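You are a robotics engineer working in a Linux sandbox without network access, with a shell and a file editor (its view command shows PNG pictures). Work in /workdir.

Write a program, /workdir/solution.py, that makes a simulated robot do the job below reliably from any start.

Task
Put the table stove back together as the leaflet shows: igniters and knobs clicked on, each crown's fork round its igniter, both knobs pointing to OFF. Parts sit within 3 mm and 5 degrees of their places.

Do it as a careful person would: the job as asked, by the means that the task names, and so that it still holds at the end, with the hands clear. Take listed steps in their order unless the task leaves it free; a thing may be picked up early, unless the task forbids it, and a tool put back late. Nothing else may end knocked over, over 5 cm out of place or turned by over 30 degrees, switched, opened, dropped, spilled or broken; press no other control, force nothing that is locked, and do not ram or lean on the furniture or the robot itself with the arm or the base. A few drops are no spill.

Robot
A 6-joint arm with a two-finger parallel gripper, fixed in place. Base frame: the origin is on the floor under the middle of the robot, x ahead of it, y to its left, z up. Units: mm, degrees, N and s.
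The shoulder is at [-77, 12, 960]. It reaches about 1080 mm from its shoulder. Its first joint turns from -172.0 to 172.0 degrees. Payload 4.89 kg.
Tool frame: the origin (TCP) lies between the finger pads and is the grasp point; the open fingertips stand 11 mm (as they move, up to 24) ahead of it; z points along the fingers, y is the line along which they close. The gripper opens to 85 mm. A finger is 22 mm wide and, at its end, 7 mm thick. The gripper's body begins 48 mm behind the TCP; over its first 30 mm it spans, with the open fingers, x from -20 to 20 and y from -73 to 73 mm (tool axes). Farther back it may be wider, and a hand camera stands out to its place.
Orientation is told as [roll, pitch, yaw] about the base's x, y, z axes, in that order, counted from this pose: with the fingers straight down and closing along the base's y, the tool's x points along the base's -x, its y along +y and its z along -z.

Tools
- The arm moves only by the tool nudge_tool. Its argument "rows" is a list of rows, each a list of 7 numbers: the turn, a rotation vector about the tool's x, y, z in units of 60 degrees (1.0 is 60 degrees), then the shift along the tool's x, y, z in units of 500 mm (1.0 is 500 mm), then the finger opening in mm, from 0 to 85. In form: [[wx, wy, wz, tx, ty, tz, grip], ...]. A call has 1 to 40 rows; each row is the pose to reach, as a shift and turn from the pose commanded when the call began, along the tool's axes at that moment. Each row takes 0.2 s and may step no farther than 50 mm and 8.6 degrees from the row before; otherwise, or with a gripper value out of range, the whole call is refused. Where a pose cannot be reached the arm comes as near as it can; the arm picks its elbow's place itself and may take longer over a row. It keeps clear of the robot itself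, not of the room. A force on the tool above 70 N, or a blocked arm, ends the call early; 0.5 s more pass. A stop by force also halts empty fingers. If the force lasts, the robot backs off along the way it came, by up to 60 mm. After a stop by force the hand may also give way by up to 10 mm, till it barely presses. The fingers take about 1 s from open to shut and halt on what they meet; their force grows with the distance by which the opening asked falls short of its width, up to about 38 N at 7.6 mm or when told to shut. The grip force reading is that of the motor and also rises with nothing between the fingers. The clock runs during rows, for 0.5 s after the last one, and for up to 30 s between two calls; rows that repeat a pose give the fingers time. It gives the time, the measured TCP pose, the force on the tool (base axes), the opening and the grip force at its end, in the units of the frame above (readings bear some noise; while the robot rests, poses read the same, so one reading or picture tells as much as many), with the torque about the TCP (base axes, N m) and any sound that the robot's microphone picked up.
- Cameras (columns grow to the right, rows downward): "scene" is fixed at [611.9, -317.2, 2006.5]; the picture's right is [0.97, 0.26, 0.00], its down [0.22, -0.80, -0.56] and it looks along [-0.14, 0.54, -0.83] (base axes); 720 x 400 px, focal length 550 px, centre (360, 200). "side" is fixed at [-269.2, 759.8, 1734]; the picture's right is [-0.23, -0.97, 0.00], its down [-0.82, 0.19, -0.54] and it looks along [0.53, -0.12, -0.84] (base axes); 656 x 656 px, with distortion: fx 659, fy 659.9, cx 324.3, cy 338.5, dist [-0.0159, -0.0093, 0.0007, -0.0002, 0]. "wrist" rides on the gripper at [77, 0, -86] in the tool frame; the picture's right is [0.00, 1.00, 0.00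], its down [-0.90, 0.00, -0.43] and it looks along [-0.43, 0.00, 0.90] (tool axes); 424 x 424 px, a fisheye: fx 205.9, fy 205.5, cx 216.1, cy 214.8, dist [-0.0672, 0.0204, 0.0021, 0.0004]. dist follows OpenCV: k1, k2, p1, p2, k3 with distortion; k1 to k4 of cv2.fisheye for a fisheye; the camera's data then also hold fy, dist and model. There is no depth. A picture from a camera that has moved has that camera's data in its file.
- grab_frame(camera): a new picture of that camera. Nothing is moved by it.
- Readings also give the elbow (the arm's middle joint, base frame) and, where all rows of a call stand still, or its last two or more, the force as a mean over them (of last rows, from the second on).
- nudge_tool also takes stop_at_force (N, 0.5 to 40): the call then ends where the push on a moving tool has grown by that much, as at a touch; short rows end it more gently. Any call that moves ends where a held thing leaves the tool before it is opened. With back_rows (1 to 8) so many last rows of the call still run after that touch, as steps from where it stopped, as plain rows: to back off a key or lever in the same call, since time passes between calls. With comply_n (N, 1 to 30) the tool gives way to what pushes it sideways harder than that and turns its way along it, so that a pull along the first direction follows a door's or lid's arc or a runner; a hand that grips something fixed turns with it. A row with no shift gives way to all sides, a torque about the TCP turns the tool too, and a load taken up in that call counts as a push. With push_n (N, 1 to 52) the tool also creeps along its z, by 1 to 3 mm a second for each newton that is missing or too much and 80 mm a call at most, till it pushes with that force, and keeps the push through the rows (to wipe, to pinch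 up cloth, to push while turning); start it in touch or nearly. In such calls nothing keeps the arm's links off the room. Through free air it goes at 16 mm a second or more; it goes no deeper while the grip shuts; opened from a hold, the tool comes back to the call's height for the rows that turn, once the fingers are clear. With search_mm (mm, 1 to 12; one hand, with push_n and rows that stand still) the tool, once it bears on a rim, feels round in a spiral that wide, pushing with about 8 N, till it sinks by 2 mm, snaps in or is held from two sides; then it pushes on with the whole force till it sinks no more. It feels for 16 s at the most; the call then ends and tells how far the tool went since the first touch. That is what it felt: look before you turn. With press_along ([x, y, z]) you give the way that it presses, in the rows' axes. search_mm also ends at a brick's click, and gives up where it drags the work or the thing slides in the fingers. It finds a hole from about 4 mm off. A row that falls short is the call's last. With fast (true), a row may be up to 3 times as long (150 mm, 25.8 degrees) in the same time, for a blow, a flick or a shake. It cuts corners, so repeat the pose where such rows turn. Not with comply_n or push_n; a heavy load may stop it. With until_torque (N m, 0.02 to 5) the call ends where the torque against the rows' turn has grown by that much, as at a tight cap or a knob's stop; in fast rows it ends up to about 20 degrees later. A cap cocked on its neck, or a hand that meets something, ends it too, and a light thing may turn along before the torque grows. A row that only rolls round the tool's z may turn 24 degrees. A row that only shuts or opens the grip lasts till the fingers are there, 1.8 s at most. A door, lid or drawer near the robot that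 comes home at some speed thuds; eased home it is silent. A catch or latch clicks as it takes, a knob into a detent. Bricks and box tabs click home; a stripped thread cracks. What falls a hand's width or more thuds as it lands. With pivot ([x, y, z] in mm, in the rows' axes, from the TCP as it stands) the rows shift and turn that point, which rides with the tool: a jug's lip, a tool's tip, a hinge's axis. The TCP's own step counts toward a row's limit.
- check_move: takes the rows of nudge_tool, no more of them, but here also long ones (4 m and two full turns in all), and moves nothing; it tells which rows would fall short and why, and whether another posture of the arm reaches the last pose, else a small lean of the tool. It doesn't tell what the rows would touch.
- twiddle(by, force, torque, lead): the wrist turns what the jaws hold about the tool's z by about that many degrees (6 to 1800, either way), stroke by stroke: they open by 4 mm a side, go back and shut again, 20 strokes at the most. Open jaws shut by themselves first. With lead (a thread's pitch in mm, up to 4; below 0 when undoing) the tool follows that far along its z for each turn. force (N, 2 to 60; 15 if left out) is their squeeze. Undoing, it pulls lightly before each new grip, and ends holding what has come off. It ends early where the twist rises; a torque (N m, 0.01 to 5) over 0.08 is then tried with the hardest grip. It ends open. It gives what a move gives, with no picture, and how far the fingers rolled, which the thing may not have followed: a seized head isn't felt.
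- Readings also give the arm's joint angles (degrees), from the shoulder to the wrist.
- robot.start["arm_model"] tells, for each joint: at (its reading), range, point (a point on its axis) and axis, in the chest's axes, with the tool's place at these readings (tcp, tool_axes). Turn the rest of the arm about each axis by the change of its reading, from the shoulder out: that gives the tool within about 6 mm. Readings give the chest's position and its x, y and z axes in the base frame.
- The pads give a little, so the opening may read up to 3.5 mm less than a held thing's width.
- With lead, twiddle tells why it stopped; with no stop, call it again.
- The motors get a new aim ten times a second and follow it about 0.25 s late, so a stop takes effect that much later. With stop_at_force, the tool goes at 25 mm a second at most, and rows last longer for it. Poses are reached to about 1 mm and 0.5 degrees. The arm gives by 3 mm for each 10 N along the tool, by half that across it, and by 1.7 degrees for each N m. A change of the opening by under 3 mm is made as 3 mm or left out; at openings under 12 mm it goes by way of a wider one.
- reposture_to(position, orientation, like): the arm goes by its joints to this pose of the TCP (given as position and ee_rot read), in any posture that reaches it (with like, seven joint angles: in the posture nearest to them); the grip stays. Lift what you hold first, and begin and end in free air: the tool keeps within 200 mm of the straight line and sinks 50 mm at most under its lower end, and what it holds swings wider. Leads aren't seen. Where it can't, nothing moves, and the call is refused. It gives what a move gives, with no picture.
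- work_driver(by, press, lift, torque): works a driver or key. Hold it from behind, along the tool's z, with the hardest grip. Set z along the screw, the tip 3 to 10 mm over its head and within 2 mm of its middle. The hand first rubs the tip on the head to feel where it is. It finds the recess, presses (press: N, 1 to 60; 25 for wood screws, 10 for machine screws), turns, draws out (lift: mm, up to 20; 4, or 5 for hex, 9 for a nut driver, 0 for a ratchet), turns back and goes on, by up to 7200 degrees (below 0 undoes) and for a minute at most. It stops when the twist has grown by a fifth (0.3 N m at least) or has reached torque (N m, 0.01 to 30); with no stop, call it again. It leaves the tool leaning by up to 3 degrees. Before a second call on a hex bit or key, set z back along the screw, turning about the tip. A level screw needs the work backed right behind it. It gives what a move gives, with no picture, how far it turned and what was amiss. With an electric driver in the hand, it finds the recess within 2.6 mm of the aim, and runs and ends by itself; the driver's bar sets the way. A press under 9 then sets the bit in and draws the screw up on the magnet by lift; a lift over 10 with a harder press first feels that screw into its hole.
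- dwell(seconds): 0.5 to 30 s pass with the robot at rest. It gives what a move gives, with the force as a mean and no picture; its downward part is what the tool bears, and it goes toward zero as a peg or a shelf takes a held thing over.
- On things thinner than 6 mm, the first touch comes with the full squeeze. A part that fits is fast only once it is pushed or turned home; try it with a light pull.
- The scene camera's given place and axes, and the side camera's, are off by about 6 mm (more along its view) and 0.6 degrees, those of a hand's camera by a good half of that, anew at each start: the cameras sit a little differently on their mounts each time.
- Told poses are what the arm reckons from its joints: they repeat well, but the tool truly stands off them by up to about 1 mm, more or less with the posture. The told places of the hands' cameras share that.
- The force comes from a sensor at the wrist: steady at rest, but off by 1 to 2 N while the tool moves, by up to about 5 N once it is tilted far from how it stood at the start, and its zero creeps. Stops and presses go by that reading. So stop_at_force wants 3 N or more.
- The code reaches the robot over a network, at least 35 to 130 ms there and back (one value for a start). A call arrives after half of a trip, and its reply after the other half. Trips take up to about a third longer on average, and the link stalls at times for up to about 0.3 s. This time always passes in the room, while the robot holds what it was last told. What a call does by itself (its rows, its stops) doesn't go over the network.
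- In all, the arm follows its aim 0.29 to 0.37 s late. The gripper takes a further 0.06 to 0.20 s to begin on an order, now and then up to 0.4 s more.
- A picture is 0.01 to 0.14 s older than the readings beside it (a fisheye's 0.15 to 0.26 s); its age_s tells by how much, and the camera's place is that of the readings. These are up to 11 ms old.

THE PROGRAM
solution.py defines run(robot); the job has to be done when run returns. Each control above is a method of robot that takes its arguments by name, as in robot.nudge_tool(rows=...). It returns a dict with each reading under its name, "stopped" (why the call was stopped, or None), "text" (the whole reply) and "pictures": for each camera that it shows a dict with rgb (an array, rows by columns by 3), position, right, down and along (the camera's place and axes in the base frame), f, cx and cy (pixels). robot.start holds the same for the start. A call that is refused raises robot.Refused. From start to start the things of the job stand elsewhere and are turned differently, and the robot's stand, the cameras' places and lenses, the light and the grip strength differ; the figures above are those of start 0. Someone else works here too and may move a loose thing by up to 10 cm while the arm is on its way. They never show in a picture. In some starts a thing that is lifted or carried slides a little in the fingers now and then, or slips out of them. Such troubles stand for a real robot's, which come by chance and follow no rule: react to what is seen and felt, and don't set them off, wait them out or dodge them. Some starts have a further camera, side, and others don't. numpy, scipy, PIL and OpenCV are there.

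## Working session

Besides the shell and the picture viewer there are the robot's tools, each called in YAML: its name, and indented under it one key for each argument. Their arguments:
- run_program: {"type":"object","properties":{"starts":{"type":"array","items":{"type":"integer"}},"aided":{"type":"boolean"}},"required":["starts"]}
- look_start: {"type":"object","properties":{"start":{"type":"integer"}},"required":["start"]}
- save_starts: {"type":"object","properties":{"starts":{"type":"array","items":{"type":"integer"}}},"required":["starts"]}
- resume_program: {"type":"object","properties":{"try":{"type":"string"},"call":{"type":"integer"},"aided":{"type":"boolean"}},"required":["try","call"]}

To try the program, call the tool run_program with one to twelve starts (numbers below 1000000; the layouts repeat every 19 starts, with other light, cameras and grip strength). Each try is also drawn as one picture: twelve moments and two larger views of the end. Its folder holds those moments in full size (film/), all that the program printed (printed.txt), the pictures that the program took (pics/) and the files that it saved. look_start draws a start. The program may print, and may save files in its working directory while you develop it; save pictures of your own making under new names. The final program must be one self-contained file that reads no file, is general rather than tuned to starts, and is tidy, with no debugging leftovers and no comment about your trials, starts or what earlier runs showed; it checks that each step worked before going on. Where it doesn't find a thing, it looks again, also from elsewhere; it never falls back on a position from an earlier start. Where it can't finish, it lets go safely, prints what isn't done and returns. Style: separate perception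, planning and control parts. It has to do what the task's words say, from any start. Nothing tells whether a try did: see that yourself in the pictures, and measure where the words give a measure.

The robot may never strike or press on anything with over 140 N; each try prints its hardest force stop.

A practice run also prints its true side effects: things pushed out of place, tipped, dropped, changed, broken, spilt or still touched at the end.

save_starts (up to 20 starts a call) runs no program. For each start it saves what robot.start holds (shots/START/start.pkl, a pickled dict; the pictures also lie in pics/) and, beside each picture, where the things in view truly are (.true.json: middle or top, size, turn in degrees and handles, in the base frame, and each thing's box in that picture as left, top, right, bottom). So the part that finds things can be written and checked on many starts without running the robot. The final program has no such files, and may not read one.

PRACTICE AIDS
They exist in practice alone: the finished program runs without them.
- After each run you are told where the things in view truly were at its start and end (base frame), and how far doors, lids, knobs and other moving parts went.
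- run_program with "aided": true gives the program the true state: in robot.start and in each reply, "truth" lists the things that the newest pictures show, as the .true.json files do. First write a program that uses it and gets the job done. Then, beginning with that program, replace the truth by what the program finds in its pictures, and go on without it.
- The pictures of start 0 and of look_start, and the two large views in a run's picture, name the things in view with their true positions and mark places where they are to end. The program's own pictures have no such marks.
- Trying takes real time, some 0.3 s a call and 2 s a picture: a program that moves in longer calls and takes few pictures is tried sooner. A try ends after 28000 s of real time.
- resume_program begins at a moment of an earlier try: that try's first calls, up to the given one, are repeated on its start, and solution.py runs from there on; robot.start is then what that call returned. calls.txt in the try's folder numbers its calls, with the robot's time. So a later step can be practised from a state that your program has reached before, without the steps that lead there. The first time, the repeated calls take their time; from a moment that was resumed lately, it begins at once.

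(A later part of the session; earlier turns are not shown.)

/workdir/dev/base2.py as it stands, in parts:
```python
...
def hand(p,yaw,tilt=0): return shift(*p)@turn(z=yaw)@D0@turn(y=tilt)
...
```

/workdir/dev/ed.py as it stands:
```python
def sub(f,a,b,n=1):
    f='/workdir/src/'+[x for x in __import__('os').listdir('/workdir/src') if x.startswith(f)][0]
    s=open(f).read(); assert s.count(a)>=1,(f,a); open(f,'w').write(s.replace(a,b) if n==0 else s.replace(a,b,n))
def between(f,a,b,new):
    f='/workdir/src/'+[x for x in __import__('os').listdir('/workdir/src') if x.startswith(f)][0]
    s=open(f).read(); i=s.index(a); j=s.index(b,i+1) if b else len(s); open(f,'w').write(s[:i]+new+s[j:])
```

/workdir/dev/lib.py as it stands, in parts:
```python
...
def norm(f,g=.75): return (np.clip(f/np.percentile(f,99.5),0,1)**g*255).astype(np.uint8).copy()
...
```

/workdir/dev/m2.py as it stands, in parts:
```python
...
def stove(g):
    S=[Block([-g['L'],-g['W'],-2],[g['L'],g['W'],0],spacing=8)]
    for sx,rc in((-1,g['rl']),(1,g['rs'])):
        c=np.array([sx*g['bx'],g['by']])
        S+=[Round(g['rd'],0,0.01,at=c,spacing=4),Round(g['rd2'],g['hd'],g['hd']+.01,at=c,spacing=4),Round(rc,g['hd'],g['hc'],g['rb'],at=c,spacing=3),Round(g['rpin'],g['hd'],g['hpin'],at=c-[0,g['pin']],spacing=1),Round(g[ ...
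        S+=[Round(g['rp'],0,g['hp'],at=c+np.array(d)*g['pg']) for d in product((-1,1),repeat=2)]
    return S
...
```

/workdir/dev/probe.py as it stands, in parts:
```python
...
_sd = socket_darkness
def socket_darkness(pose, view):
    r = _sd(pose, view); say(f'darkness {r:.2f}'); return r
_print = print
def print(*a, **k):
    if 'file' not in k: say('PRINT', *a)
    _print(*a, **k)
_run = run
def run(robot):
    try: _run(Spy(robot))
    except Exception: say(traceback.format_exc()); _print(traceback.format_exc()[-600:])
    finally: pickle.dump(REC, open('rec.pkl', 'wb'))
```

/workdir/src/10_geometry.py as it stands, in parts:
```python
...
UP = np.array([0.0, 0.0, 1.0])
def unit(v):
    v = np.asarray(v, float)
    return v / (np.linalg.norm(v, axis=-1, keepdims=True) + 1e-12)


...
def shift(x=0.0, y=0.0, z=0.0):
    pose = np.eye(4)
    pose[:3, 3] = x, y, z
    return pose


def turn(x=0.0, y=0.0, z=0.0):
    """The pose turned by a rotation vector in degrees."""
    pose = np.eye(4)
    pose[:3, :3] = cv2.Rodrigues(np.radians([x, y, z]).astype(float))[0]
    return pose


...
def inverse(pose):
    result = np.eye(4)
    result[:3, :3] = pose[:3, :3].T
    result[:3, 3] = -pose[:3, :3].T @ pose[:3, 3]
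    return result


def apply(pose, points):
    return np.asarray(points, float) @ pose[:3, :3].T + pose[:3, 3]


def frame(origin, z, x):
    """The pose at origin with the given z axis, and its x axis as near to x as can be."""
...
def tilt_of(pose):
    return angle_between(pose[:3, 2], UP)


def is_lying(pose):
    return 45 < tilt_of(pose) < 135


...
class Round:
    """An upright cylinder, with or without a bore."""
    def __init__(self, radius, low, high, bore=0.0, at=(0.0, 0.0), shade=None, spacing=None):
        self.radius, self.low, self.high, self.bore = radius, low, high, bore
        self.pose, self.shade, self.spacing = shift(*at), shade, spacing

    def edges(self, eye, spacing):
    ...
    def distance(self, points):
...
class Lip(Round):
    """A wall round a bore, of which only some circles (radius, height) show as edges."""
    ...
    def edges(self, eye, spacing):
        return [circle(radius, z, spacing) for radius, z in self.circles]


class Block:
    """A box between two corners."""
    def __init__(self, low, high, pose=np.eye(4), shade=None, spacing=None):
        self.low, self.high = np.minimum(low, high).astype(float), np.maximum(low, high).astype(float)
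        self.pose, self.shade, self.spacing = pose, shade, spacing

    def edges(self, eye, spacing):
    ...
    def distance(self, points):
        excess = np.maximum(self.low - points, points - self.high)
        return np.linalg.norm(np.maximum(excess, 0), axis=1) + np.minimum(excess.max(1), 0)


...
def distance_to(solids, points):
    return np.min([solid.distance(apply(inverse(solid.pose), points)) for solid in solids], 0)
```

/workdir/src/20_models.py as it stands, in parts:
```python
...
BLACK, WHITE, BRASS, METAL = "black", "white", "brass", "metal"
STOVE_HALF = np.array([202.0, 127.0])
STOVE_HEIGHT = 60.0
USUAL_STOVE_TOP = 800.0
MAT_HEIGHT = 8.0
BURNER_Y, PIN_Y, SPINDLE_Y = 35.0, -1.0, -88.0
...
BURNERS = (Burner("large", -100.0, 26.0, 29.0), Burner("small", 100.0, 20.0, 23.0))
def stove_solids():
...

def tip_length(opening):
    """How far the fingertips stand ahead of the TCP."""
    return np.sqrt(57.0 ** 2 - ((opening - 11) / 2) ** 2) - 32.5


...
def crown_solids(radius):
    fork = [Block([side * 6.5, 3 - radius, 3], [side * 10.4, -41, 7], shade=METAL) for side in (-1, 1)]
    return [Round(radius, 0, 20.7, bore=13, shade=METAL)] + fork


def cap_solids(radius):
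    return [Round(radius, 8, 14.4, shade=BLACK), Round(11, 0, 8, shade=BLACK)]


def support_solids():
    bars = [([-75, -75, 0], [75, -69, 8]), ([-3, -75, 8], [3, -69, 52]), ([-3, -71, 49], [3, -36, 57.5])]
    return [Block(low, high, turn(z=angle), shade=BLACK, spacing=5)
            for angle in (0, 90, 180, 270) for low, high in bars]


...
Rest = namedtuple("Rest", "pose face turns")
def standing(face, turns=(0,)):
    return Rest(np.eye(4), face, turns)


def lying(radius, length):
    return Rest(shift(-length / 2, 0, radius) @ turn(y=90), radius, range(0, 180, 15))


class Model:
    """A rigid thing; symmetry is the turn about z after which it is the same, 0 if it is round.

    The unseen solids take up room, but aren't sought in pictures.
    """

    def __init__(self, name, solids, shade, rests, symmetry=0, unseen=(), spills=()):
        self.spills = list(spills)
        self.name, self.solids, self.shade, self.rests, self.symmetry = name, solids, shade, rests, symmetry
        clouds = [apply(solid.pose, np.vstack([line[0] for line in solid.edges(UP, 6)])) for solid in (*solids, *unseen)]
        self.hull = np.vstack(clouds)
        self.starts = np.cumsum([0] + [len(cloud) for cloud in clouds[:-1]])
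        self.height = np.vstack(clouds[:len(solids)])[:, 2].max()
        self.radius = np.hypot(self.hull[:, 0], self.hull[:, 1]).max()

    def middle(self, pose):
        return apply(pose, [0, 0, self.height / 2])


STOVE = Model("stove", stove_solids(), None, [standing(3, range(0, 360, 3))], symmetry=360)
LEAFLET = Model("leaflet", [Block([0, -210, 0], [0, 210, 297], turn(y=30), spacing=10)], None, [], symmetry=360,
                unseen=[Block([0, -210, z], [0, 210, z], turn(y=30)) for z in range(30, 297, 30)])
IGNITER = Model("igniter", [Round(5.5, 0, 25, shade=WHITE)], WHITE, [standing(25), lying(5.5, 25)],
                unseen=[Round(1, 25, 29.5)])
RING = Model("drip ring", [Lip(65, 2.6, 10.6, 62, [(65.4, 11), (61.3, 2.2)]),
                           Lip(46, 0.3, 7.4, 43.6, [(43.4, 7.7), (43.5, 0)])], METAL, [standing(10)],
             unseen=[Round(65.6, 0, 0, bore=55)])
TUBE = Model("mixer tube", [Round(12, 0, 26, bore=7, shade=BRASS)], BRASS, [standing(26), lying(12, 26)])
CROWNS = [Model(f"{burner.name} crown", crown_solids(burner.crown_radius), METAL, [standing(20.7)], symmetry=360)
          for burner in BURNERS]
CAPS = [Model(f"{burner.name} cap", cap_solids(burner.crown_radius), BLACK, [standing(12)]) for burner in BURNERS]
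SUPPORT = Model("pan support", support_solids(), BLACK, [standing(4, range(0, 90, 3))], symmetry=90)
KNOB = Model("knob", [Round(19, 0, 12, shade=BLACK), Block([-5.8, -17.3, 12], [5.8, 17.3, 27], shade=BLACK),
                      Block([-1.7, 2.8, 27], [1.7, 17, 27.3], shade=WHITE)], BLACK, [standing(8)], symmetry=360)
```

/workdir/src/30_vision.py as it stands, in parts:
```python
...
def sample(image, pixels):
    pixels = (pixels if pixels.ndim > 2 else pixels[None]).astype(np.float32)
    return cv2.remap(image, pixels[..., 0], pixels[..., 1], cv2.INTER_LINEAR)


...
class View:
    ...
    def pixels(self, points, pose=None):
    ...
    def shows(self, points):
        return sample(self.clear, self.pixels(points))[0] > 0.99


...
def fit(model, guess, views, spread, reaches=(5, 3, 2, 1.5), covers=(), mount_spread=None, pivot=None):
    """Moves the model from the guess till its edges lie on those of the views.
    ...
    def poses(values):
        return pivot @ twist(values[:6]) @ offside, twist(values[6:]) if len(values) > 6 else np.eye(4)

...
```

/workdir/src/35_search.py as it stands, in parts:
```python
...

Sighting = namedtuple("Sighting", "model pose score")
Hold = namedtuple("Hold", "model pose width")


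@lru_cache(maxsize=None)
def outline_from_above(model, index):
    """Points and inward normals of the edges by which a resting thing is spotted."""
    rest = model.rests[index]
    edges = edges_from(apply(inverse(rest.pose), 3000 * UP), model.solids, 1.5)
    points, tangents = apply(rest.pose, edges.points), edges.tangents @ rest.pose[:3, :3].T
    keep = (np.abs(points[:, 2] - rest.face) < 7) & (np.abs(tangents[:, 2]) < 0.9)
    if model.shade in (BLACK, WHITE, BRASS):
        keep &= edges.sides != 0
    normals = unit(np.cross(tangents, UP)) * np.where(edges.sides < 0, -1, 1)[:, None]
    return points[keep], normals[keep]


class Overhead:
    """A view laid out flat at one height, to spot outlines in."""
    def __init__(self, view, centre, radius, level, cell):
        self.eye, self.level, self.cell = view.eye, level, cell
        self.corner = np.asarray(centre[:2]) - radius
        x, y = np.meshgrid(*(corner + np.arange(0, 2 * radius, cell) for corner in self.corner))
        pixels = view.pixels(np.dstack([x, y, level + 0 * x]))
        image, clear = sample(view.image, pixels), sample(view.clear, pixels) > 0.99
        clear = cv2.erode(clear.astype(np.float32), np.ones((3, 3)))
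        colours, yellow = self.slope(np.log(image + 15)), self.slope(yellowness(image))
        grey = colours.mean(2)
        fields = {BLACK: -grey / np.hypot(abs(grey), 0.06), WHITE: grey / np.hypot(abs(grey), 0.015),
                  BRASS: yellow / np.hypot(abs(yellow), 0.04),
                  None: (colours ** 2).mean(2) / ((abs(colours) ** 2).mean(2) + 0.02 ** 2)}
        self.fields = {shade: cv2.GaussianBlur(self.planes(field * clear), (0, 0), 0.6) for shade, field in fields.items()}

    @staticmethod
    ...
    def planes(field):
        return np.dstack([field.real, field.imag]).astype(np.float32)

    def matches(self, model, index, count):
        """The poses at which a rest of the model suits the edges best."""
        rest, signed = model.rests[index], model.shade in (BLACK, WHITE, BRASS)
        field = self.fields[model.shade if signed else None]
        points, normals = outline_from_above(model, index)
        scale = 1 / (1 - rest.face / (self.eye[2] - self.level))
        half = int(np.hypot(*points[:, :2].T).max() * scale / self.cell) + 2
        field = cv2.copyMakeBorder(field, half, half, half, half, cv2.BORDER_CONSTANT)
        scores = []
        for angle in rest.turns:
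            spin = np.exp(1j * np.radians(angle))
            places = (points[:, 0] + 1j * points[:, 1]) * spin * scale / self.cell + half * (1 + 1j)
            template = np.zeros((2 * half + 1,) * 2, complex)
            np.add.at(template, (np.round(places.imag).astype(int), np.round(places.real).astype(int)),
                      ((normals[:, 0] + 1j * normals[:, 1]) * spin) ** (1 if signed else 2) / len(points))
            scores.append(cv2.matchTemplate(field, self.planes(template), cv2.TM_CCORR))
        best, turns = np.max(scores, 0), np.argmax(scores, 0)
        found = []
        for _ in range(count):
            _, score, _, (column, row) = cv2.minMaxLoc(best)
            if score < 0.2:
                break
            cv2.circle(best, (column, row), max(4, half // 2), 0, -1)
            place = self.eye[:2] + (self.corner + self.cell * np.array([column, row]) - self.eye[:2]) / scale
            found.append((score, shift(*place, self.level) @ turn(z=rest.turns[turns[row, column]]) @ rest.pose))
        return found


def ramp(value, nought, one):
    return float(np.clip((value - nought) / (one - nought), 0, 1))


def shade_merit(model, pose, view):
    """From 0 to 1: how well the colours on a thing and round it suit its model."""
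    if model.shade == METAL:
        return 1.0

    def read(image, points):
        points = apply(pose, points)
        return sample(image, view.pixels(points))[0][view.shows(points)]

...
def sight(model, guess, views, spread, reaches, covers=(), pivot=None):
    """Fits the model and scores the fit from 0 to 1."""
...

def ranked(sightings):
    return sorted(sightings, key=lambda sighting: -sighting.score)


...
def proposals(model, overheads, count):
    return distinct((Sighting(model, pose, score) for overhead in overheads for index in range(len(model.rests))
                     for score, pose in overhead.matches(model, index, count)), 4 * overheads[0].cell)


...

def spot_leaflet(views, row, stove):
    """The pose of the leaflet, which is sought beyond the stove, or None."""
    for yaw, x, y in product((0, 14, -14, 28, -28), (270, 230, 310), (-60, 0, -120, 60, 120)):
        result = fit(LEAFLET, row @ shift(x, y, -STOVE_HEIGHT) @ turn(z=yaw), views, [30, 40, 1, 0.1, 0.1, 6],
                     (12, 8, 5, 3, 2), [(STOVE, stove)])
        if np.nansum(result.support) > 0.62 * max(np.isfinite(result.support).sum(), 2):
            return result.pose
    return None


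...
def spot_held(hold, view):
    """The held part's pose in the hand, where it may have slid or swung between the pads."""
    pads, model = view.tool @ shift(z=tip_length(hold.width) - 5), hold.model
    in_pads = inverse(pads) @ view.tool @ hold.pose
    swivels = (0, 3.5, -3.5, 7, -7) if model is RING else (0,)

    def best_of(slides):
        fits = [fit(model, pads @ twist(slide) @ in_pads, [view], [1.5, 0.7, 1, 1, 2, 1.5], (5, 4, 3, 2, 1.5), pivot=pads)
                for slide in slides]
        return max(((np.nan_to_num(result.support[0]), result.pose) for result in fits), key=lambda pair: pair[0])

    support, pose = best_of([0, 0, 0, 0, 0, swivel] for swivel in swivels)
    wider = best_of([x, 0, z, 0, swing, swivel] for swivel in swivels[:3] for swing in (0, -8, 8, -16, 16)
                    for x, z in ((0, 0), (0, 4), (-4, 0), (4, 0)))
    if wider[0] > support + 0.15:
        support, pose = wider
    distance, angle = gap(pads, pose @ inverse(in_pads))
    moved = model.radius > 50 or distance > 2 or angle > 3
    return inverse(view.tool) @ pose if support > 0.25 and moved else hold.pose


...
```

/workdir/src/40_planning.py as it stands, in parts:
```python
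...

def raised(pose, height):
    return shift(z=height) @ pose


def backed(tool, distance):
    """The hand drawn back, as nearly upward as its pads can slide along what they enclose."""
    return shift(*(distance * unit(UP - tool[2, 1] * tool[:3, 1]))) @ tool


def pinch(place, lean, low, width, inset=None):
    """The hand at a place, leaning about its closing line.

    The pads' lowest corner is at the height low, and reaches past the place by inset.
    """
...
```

View /workdir/tmp/a.png

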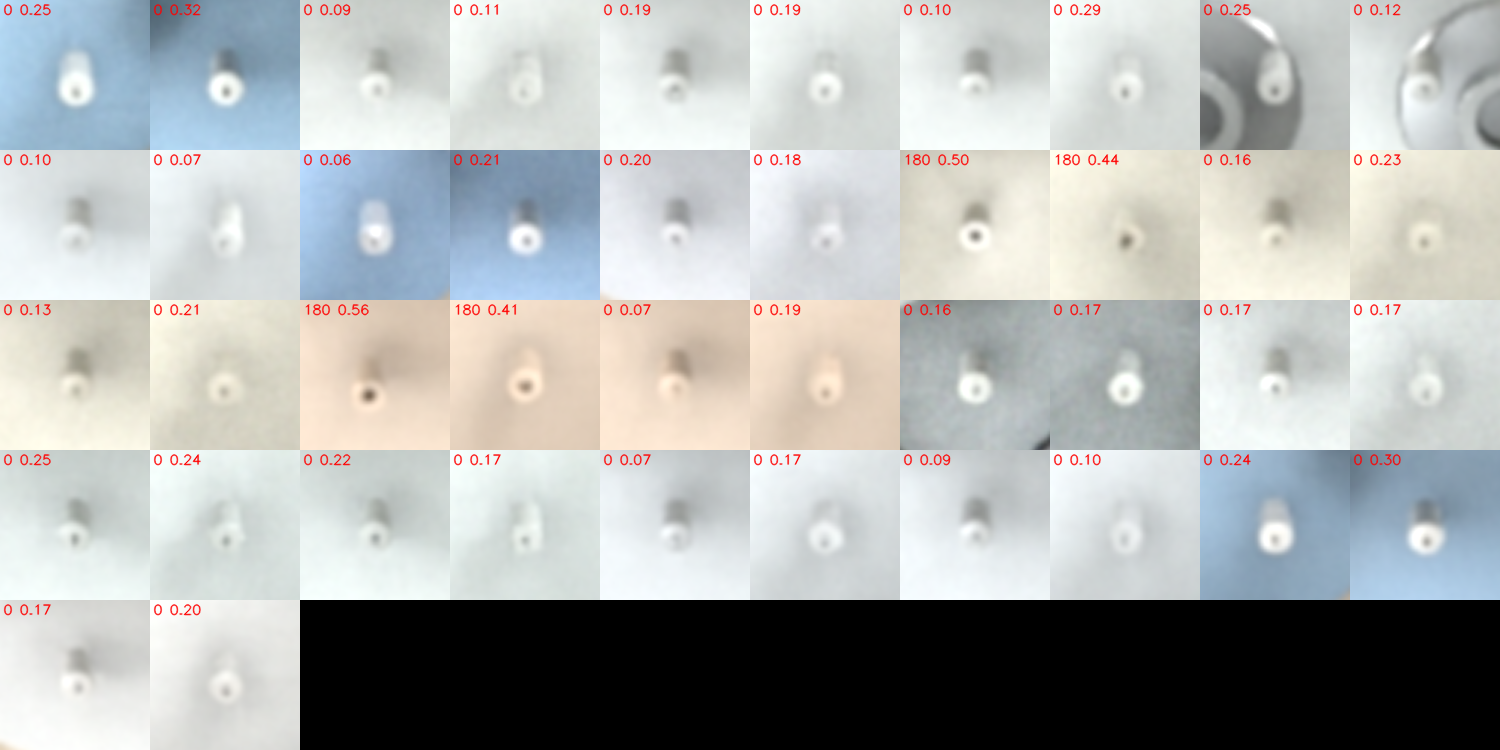

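```bash
cd /workdir && cp -r src dev/src_017 && cat > /tmp/edit1.py <<'E'
exec(open('dev/ed.py').read())
# ---------------- geometry
sub('10','''def is_lying(pose):''','''def raised(pose, height):
    return shift(z=height) @ pose


def spins(step):
    return [turn(z=angle) for angle in range(0, 360, step)]


def ramp(value, nought, one):
    return float(np.clip((value - nought) / (one - nought), 0, 1))


def is_lying(pose):''')
sub('10','''self.radius, self.low, self.high, self.bore = radius, low, high, bore
''','''self.radius, self.low, self.high, self.bore = radius, low, high, bore
        self.top = high
''')
sub('10','''np.maximum(low, high).astype(float)
''','''np.maximum(low, high).astype(float)
        self.top = self.high[2]
''')
sub('10','''for solid in solids], 0)

''','''for solid in solids], 0)
''')
# ---------------- models
sub('20','''def tip_length(opening):''','''def mat_solids(margin=0):
    """The drying mats to both sides of the stove, each with its peg; x points away from the robot."""
    mats = [Block([-155 - margin, side * (220 - margin), 0], [185 + margin, side * (500 + margin), MAT_HEIGHT],
                  spacing=8) for side in (-1, 1)]
    return mats + [Round(2 + margin, MAT_HEIGHT, 16, at=(81, side * 265)) for side in (-1, 1)]


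def tip_length(opening):''')
between('20','def lying(radius, length):',None,'''def lying(radius, length):
    return Rest(shift(-length / 2, 0, radius) @ turn(y=90), radius, range(0, 180, 15))


def upturned(height, face):
    return Rest(shift(z=height) @ turn(y=180), face, (0,))


class Model:
    """A rigid thing; symmetry is the turn about z after which it is the same, 0 if it is round.

    The unseen solids take up room, but aren't sought in pictures. The rests are the usual ways for
    the thing to lie, the spills are further ones in which a fall may leave it.
    """

    def __init__(self, name, solids, shade=None, rests=(), spills=(), symmetry=0, unseen=()):
        self.name, self.solids, self.shade, self.symmetry = name, solids, shade, symmetry
        self.rests, self.spills = list(rests), list(spills)
        clouds = [apply(solid.pose, np.vstack([line[0] for line in solid.edges(UP, 6)]))
                  for solid in (*solids, *unseen)]
        self.hull = np.vstack(clouds)
        self.starts = np.cumsum([0] + [len(cloud) for cloud in clouds[:-1]])
        self.core = np.vstack([apply(solid.pose, solid.core()) for solid in solids])
        self.height = np.vstack(clouds[:len(solids)])[:, 2].max()
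        self.radius = np.hypot(self.hull[:, 0], self.hull[:, 1]).max()
        self.is_large = self.radius > 50

    def middle(self, pose):
        return apply(pose, [0, 0, self.height / 2])

    def lowest(self, pose):
        return apply(pose, self.hull)[:, 2].min()

    def resting_at(self, pose, point):
        """The pose moved so that the middle is over the point, and the lowest part level with it."""
        return shift(*(point[:2] - self.middle(pose)[:2]), point[2] - self.lowest(pose)) @ pose

    def settled(self, pose, floor):
        """The pose tipped about the middle to the nearest way to rest, and set on the floor."""
        tip = min((tilt_of(rest.pose) - tilt_of(pose) for rest in self.rests + self.spills), key=abs)
        tipped = turn(*tip * unit(np.cross(UP, pose[:3, 2]))) @ pose
        return self.resting_at(tipped, np.r_[self.middle(pose)[:2], floor])

    def end_for_end(self, pose):
        return pose @ shift(z=self.height) @ turn(x=180)


STOVE = Model("stove", stove_solids(), rests=[standing(3, range(0, 360, 3))], symmetry=360)
MATS = Model("mats", mat_solids(), symmetry=360)
LEAFLET = Model("leaflet", [Block([0, -210, 0], [0, 210, 297], turn(y=30), spacing=10)], symmetry=360,
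                unseen=[Block([0, -210, z], [0, 210, z], turn(y=30)) for z in range(30, 297, 30)])
IGNITER = Model("igniter", [Round(5.5, 0, 25, shade=WHITE)], WHITE, [standing(25), lying(5.5, 25)],
                unseen=[Round(1, 25, 29.5)])
RING = Model("drip ring", [Lip(65, 2.6, 10.6, 62, [(65.4, 11), (61.3, 2.2)]),
                           Lip(46, 0.3, 7.4, 43.6, [(43.4, 7.7), (43.5, 0)])], METAL, [standing(10)],
             unseen=[Round(65.6, 0, 0, bore=55)])
TUBE = Model("mixer tube", [Round(12, 0, 26, bore=7, shade=BRASS)], BRASS, [standing(26), lying(12, 26)])
CROWNS = [Model(f"{burner.name} crown", crown_solids(burner.crown_radius), METAL, [standing(20.7)],
                [upturned(20.7, 20.7), lying(burner.crown_radius, 20.7)], symmetry=360) for burner in BURNERS]
CAPS = [Model(f"{burner.name} cap", cap_solids(burner.crown_radius), BLACK, [standing(12)], [upturned(14.4, 4)])
        for burner in BURNERS]
SUPPORT = Model("pan support", support_solids(), BLACK, [standing(4, range(0, 90, 3))], symmetry=90)
KNOB = Model("knob", [Round(19, 0, 12, shade=BLACK), Block([-5.8, -17.3, 12], [5.8, 17.3, 27], shade=BLACK),
                      Block([-1.7, 2.8, 27], [1.7, 17, 27.3], shade=WHITE)], BLACK, [standing(8)],
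             [upturned(27.3, 22), lying(19, 27), Rest(shift(-10, 0, 22) @ turn(y=131), 18, range(0, 360, 30))],
             symmetry=360)

Job = namedtuple("Job", "name model seat")


def leaflet_jobs():
    """The parts and their seats on the stove, in the leaflet's order."""
    steps = [([IGNITER] * 2, PIN_Y, 5), ([RING] * 2, BURNER_Y, 0), ([TUBE] * 2, BURNER_Y, 5),
             (CROWNS, BURNER_Y, 16.7), (CAPS, BURNER_Y, 32), ([SUPPORT] * 2, BURNER_Y, 0), ([KNOB] * 2, SPINDLE_Y, 0)]
    return [Job(f"{burner.name} burner's {model.name.removeprefix(burner.name + ' ')}", model, shift(burner.x, y, z))
            for models, y, z in steps for model, burner in zip(models, BURNERS)]


JOBS = leaflet_jobs()

''')
E
python3 /tmp/edit1.py
cat > src/33_room.py <<'E'

# ======================================================================================
# Perception: what is known of the room
# ======================================================================================

Sighting = namedtuple("Sighting", "model pose score")
Hold = namedtuple("Hold", "model pose width")

# Scores of things that weren't seen, but left somewhere by the hand.
PLACED, DROPPED = 1.0, 0.9


def ranked(sightings):
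    return sorted(sightings, key=lambda sighting: -sighting.score)


def middle_of(sighting):
    return sighting.model.middle(sighting.pose)


def apart(a, b):
    """The level distance between the middles of two sightings."""
    return float(np.linalg.norm((middle_of(a) - middle_of(b))[:2]))


def is_same(a, b):
    return a.model is b.model and apart(a, b) < 15


def distinct(sightings, distance):
    """The sightings from the best down, without those that repeat a better one."""
    kept = []
    for sighting in ranked(sightings):
        if not any(apart(sighting, other) < distance and abs(tilt_of(sighting.pose) - tilt_of(other.pose)) < 30
                   for other in kept):
            kept.append(sighting)
    return kept


def overlaps(sighting, other):
    """Whether two sightings are at one place, as seen from above."""
    if apart(sighting, other) > 0.8 * max(sighting.model.radius, other.model.radius, 12) + 5:
        return False
    if sighting.model.radius < 20 and other.model.is_large:
        return distance_to(other.model.solids, apply(inverse(other.pose), [middle_of(sighting)]))[0] < 14
    return True


class Room:
    """The poses of the things that stay, and the likely places of the loose parts."""

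    def __init__(self):
        self.stove = self.mats = self.leaflet = None
        self.row = None
        self.loose, self.fitted = [], []
        self.misses = []
        self.upset = False

    @property
    def top(self):
        return USUAL_STOVE_TOP if self.stove is None else self.stove[2, 3]

    @property
    def table(self):
        return self.top - STOVE_HEIGHT

    def seat(self, job):
        return Sighting(job.model, self.stove @ job.seat, PLACED)

    def covers(self):
        """The things that stay where they are and can hide others, as (model, pose); the stove first."""
        fixed = [(STOVE, self.stove), (LEAFLET, self.leaflet)] + [self.seat(job)[:2] for job in self.fitted]
        return [(model, pose) for model, pose in fixed if pose is not None]

    def things(self, but=None):
        """All that may be in the hand's way."""
        if self.stove is None:
            return []
        return self.covers() + [other[:2] for other in self.loose if but is None or not is_same(other, but)]

    def neighbours(self, sighting):
        """The fitted parts and the well known loose ones of other kinds that are near a sighting."""
        others = [self.seat(job) for job in self.fitted]
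        others += [other for other in self.loose if other.model is not sighting.model and other.score > 0.5]
        return [other for other in others if apart(sighting, other) < sighting.model.radius + other.model.radius + 15]

    def hints(self, model):
        return ranked(sighting for sighting in self.loose if sighting.model is model)

    def forget(self, sighting):
        self.loose = [other for other in self.loose if not is_same(other, sighting)]

    def note(self, sighting):
        """Enters a sighting in place of the weaker ones that it contradicts."""
        self.forget(sighting)
        self.loose = [other for other in self.loose if other.score > 0.5 or not overlaps(sighting, other)] + [sighting]

    def note_fall(self, model, point):
        """Enters a part as lying, any way up, somewhere near the spot under the point."""
        floor = self.top if self.is_over_stove(point) else self.table + MAT_HEIGHT
        self.loose.append(Sighting(model, shift(*point[:2], floor), DROPPED))
        self.upset = True

    def missed_grasps(self, sighting):
        """The poses in which the hand has failed to take the part where it is."""
        return [tool for other, tool in self.misses if is_same(other, sighting)]

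    def is_over_stove(self, point, margin=0):
        return (np.abs(apply(inverse(self.stove), point)[:2]) < STOVE_HALF + margin).all()

    def is_on_table(self, sighting):
        """Whether a sighting is near enough to the stove to be one of its parts."""
        x, y, _ = apply(inverse(self.row), middle_of(sighting))
        return -270 < x < 420 and abs(y) < 640

    def floors_under(self, model, pose):
        """The heights of the level faces on which a part may be resting or leaning."""
        sighting, points = Sighting(model, pose, 0), apply(pose, model.hull)
        bearers = [other[:2] for other in self.neighbours(sighting) if tilt_of(other.pose) < 10]
        bearers += [(STOVE, self.stove)] if self.is_over_stove(model.middle(pose), model.radius) else []
        bearers += [] if self.mats is None else [(MATS, self.mats)]
        heights = np.full(len(points), self.table)
        for bearer, place in bearers:
            for solid in bearer.solids:
                local = apply(inverse(place @ solid.pose), points) * [1, 1, 0] + solid.top * UP
                heights = np.where(solid.distance(local) < 2, np.maximum(heights, place[2, 3] + solid.top), heights)
        floors = set(np.round(heights, 1))
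        floors |= {self.table + MAT_HEIGHT} if self.mats is None and heights.min() < self.top - 10 else set()
        floors |= {self.seat(job).pose[2, 3] for job in JOBS if is_same(self.seat(job), sighting)}
        return np.array(sorted(floors))

    def plausibility(self, sighting):
        """From 0 to 1: how well a sighting goes with what else is known."""
        core, others = apply(sighting.pose, sighting.model.core), self.neighbours(sighting)
        depths = [distance_to(model.solids, apply(inverse(pose), core))
                  for model, pose in [(STOVE, self.stove)] + [other[:2] for other in others]]
        buried = np.mean(np.min(depths, 0) < -0.5)
        crowded = any(overlaps(sighting, other) for other in others)
        return (self.is_on_table(sighting) * ramp(buried, 0.45, 0.2) * (0.85 if crowded else 1)
                * 0.85 ** len(self.missed_grasps(sighting)))

E
python3 - <<'E'
exec(open('/workdir/dev/ed.py').read())
sub('35','''Sighting = namedtuple("Sighting", "model pose score")
Hold = namedtuple("Hold", "model pose width")

''','')
sub('35','''    rest = model.rests[index]
''','''    rest = (model.rests + model.spills)[index]
''')
sub('35',"rest, signed = model.rests[index],","rest, signed = (model.rests + model.spills)[index],")
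sub('35','''        self.fields = {shade: cv2.GaussianBlur(self.planes(field * clear), (0, 0), 0.6) for shade, field in fields.items()}''','''        self.fields = {shade: cv2.GaussianBlur(self.planes(field * clear), (0, 0), 0.6)
                       for shade, field in fields.items()}''')
between('35','def ramp(value','def shade_merit','')
between('35','def ranked(sightings):','def spot_leaflet','''def proposals(model, overheads, count, room=None):
    """Rough sightings in views laid out flat; spills are among them once something has fallen."""
    ways = len(model.rests) + (len(model.spills) if room and room.upset else 0)
    return distinct((Sighting(model, pose, score) for overhead in overheads for index in range(ways)
                     for score, pose in overhead.matches(model, index, count)), 4 * overheads[0].cell)


def levels(room):
    """The heights at which parts are sought, each with a test of the places where there is a floor so high."""
    burners = apply(room.stove, [(burner.x, BURNER_Y, 0) for burner in BURNERS])
    found = [(room.table + MAT_HEIGHT / 2, lambda point: not room.is_over_stove(point)), (room.top, room.is_over_stove)]
    return found + [(room.top + height, lambda point: np.linalg.norm((burners - point)[:, :2], axis=1).min() < 60)
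                    for height in (16, 36) if room.upset]


class Inspection:
    """Finds the pose of a resting part in close views."""

    def __init__(self, model, views, room):
        self.model, self.views, self.room, self.covers = model, views, room, room.covers()

    def weighed(self, sighting):
        return sighting._replace(score=sighting.score * self.room.plausibility(sighting))

    def flat(self, pose, floor, reaches):
        guess = self.model.settled(pose, floor)
        return self.weighed(sight(self.model, guess, self.views, [3, 3, 0.4, 0.1, 0.1, 8], reaches, self.covers,
                                  shift(*self.model.middle(guess))))

    def free(self, pose, reaches):
        """Any pose; it scores less than a flat one, and less still if it could hardly rest so."""
        model, pose, score = sight(self.model, pose, self.views, [4, 4, 4, 8, 8, 8], reaches, self.covers)
        floors = self.room.floors_under(model, pose)
        if np.abs(model.lowest(pose) - floors).min() > 4 and len(floors) == 1 or model.lowest(pose) < floors[0] - 4:
            score *= 0.8
        if model.height > 2 * model.radius and 15 < tilt_of(pose) < 50:
            score *= 0.7
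        pose = raised(pose, np.clip(floors[0] - model.lowest(pose), 0, 3))
        return self.weighed(Sighting(model, pose, score - (0.06 if len(floors) > 1 else 0.12)))

    def on_best_floor(self, pose, reaches):
        floors = self.room.floors_under(self.model, pose)
        gaps = np.abs(floors - self.model.lowest(pose))
        return ranked(self.flat(pose, floor, reaches) for floor in floors[gaps < gaps.min() + 9])[0]

    def turns(self, pose, step):
        return [pose @ spin for spin in spins(step if self.model.symmetry == 360 else 360)]

    def tipped(self, pose, angles, step):
        """The pose tipped about the part's middle by each of the angles, to all sides."""
        middle = shift(z=self.model.height / 2)
        return [pose @ middle @ spin @ turn(x=angle) @ inverse(middle @ spin) for angle in angles for spin in spins(step)]

    def polished(self, pose):
        """The best sighting close by; a round thing's x axis is made to point a set way."""
        best = ranked([self.on_best_floor(pose, (3, 2, 1.5, 1.5)), self.free(pose, (4, 3, 2, 1.5))])[0]
        if self.model.symmetry:
            return best
        return best._replace(pose=frame(best.pose[:3, 3], best.pose[:3, 2], -UP if is_lying(best.pose) else [1, 0, 0]))

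    def tumbled(self, sighting):
        """Sightings of the part any way up, round about the middle of a rough one."""
        model = self.model
        floor = np.r_[middle_of(sighting)[:2], model.lowest(sighting.pose)]
        angles = (7, 14, 22, 32, 45) if model.is_large else range(40, 161, 24)
        start = sighting.pose if model.is_large else np.eye(4)
        rough = ranked(self.free(model.resting_at(guess, floor), (8, 6, 4)) for pose in self.turns(start, 90)
                       for guess in self.tipped(pose, angles, 30))
        return ranked(self.free(pose, (5, 3, 2)) for one in rough[:5] for pose in self.turns(one.pose, 20))

    def best(self, guesses):
        """The best sighting that can be reached from any of the guessed poses."""
        rough = distinct((self.on_best_floor(pose, (8, 6, 4, 3, 2)) for pose in guesses), 4)[:4]
        flat = distinct((self.on_best_floor(pose, (3, 2)) for sighting in rough
                         for pose in self.turns(sighting.pose, 15)), 4)
        tilted = ranked(self.free(guess, (6, 4, 3)) for sighting in flat
                        for pose in self.turns(sighting.pose, 24 if sighting is flat[0] else 120)
                        for guess in [pose] + self.tipped(pose, () if self.model.is_large else (18,), 60))
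        best = ranked(self.polished(sighting.pose) for sighting in flat[:2] + tilted[:4])[0]
        if self.room.upset and 0.1 < best.score < 0.5:
            best = ranked([best] + [self.polished(sighting.pose) for sighting in self.tumbled(best)[:3]])[0]
        return best

    def is_mistaken(self, sighting):
        """Whether a weak sighting is better explained by a part that looks alike."""
        alike = {job.model for job in JOBS if job.model is not self.model and job.model.shade == self.model.shade
                 and 0.5 < job.model.radius / self.model.radius < 2}
        return 0.2 < sighting.score < 0.6 and any(
            Inspection(model, self.views, self.room).best([sighting.pose, shift(*sighting.pose[:3, 3])]).score
            > sighting.score + 0.05 for model in alike)

    def near(self, hint, radius):
        """The best sighting within the radius of a hint."""
        guesses = [hint]
        for level, has_floor in levels(self.room):
            overheads = [Overhead(view, middle_of(hint), radius + self.model.radius, level, 1.2) for view in self.views]
            guesses += ranked(self.weighed(guess) for guess in proposals(self.model, overheads, 4, self.room)
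                              if has_floor(middle_of(guess)))[:8]
        sighting = self.best([guess.pose for guess in guesses if guess.score > 0])
        return sighting._replace(score=0.0) if self.is_mistaken(sighting) else sighting

    def on_seat(self, job):
        """The part as it lies on its seat; it counts as level there unless it is clearly seen not to be."""
        pose = self.room.seat(job).pose
        flat, free = self.flat(pose, pose[2, 3], (3, 2, 1.5, 1.5)), self.free(pose, (4, 3, 2, 1.5))
        return free if free.score > flat.score + 0.1 else flat


def spot_parts(wanted, views, room, level, has_floor):
    """Likely places of the wanted models in views from high above, with spare guesses.

    Things that are easily told come first, and the others aren't sought where these or the fitted ones lie.
    """
    overheads = [Overhead(view, view.eye, 1.05 * (view.eye[2] - level), level, 2.0) for view in views]
    taken, found = [room.seat(job) for job in room.fitted if not room.upset], []
    for model in sorted(set(wanted), key=lambda model: (-model.radius, model.name)):
        sightings = []
        for guess in proposals(model, overheads, 10 if model is IGNITER else 3, room):
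            middle = middle_of(guess)
            if not has_floor(middle) or any(overlaps(guess, other) for other in taken) or len(sightings) > 40:
                continue
            near = sorted((view for view in views if view.shows([middle])[0]),
                          key=lambda view: np.linalg.norm(view.eye - middle))[:3]
            shade = max((shade_merit(model, guess.pose, view) for view in near), default=0)
            if shade > 0.3 and room.plausibility(guess) > 0:
                sighting = sight(model, guess.pose, near, [4, 4, 4, 7, 7, 7], (4, 3, 2, 1.5), room.covers())
                sightings.append(sighting._replace(score=(2 * sighting.score + shade * guess.score) / 3))
        own = []
        for sighting in ranked(sightings):
            if sighting.score > 0.25 and not any(overlaps(sighting, other) for other in own):
                own.append(sighting)
        taken += [sighting for sighting in own[:wanted.count(model)] if sighting.score > 0.4]
        found += own[:wanted.count(model) + 3]
    return found


def spot_mats(views, row, stove):
    """The pose of the two mats, which are sought to both sides of the stove, or None."""
    fits = [fit(MATS, row @ turn(z=yaw) @ shift(x, y, -STOVE_HEIGHT), views, [8, 8, 0.5, 0.05, 0.05, 2],
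                (6, 4, 3, 2, 1.5), [(STOVE, stove)])
            for yaw, x, y in product(range(-10, 11, 5), (-14, 0, 14), (-14, 0, 14))]
    support, pose = max(((np.nansum(result.support) / max(np.isfinite(result.support).sum(), 3), result.pose)
                         for result in fits), key=lambda pair: pair[0])
    return frame(np.r_[pose[:2, 3], stove[2, 3] - STOVE_HEIGHT], UP, pose[:3, 0]) if support > 0.39 else None


''')
sub('35','moved = model.radius > 50 or','moved = model.is_large or')
between('35','def socket_darkness',None,'''def socket_darkness(pose, view):
    """How much darker than its rim the middle of the igniter's end is that faces the camera."""
    eye = apply(inverse(pose), view.eye)
    end, across = IGNITER.height * (eye[2] > IGNITER.height / 2), unit(np.cross(eye, UP))
    places = np.array([x * across + (end + z) * UP for x, z in product(np.arange(-3, 3.1, 0.5), np.arange(-4, 4.1, 0.5))])
    left, middle, right = (sample(view.image, view.pixels(apply(pose, places + side * across)))[0].sum(1) + 1
                           for side in (-3.8, 0, 3.8))
    return float((1 - middle / np.minimum(left, right)).max())

''')
E
cat src/*.py | grep -n "^$" | wc -l
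```

```text
366
```

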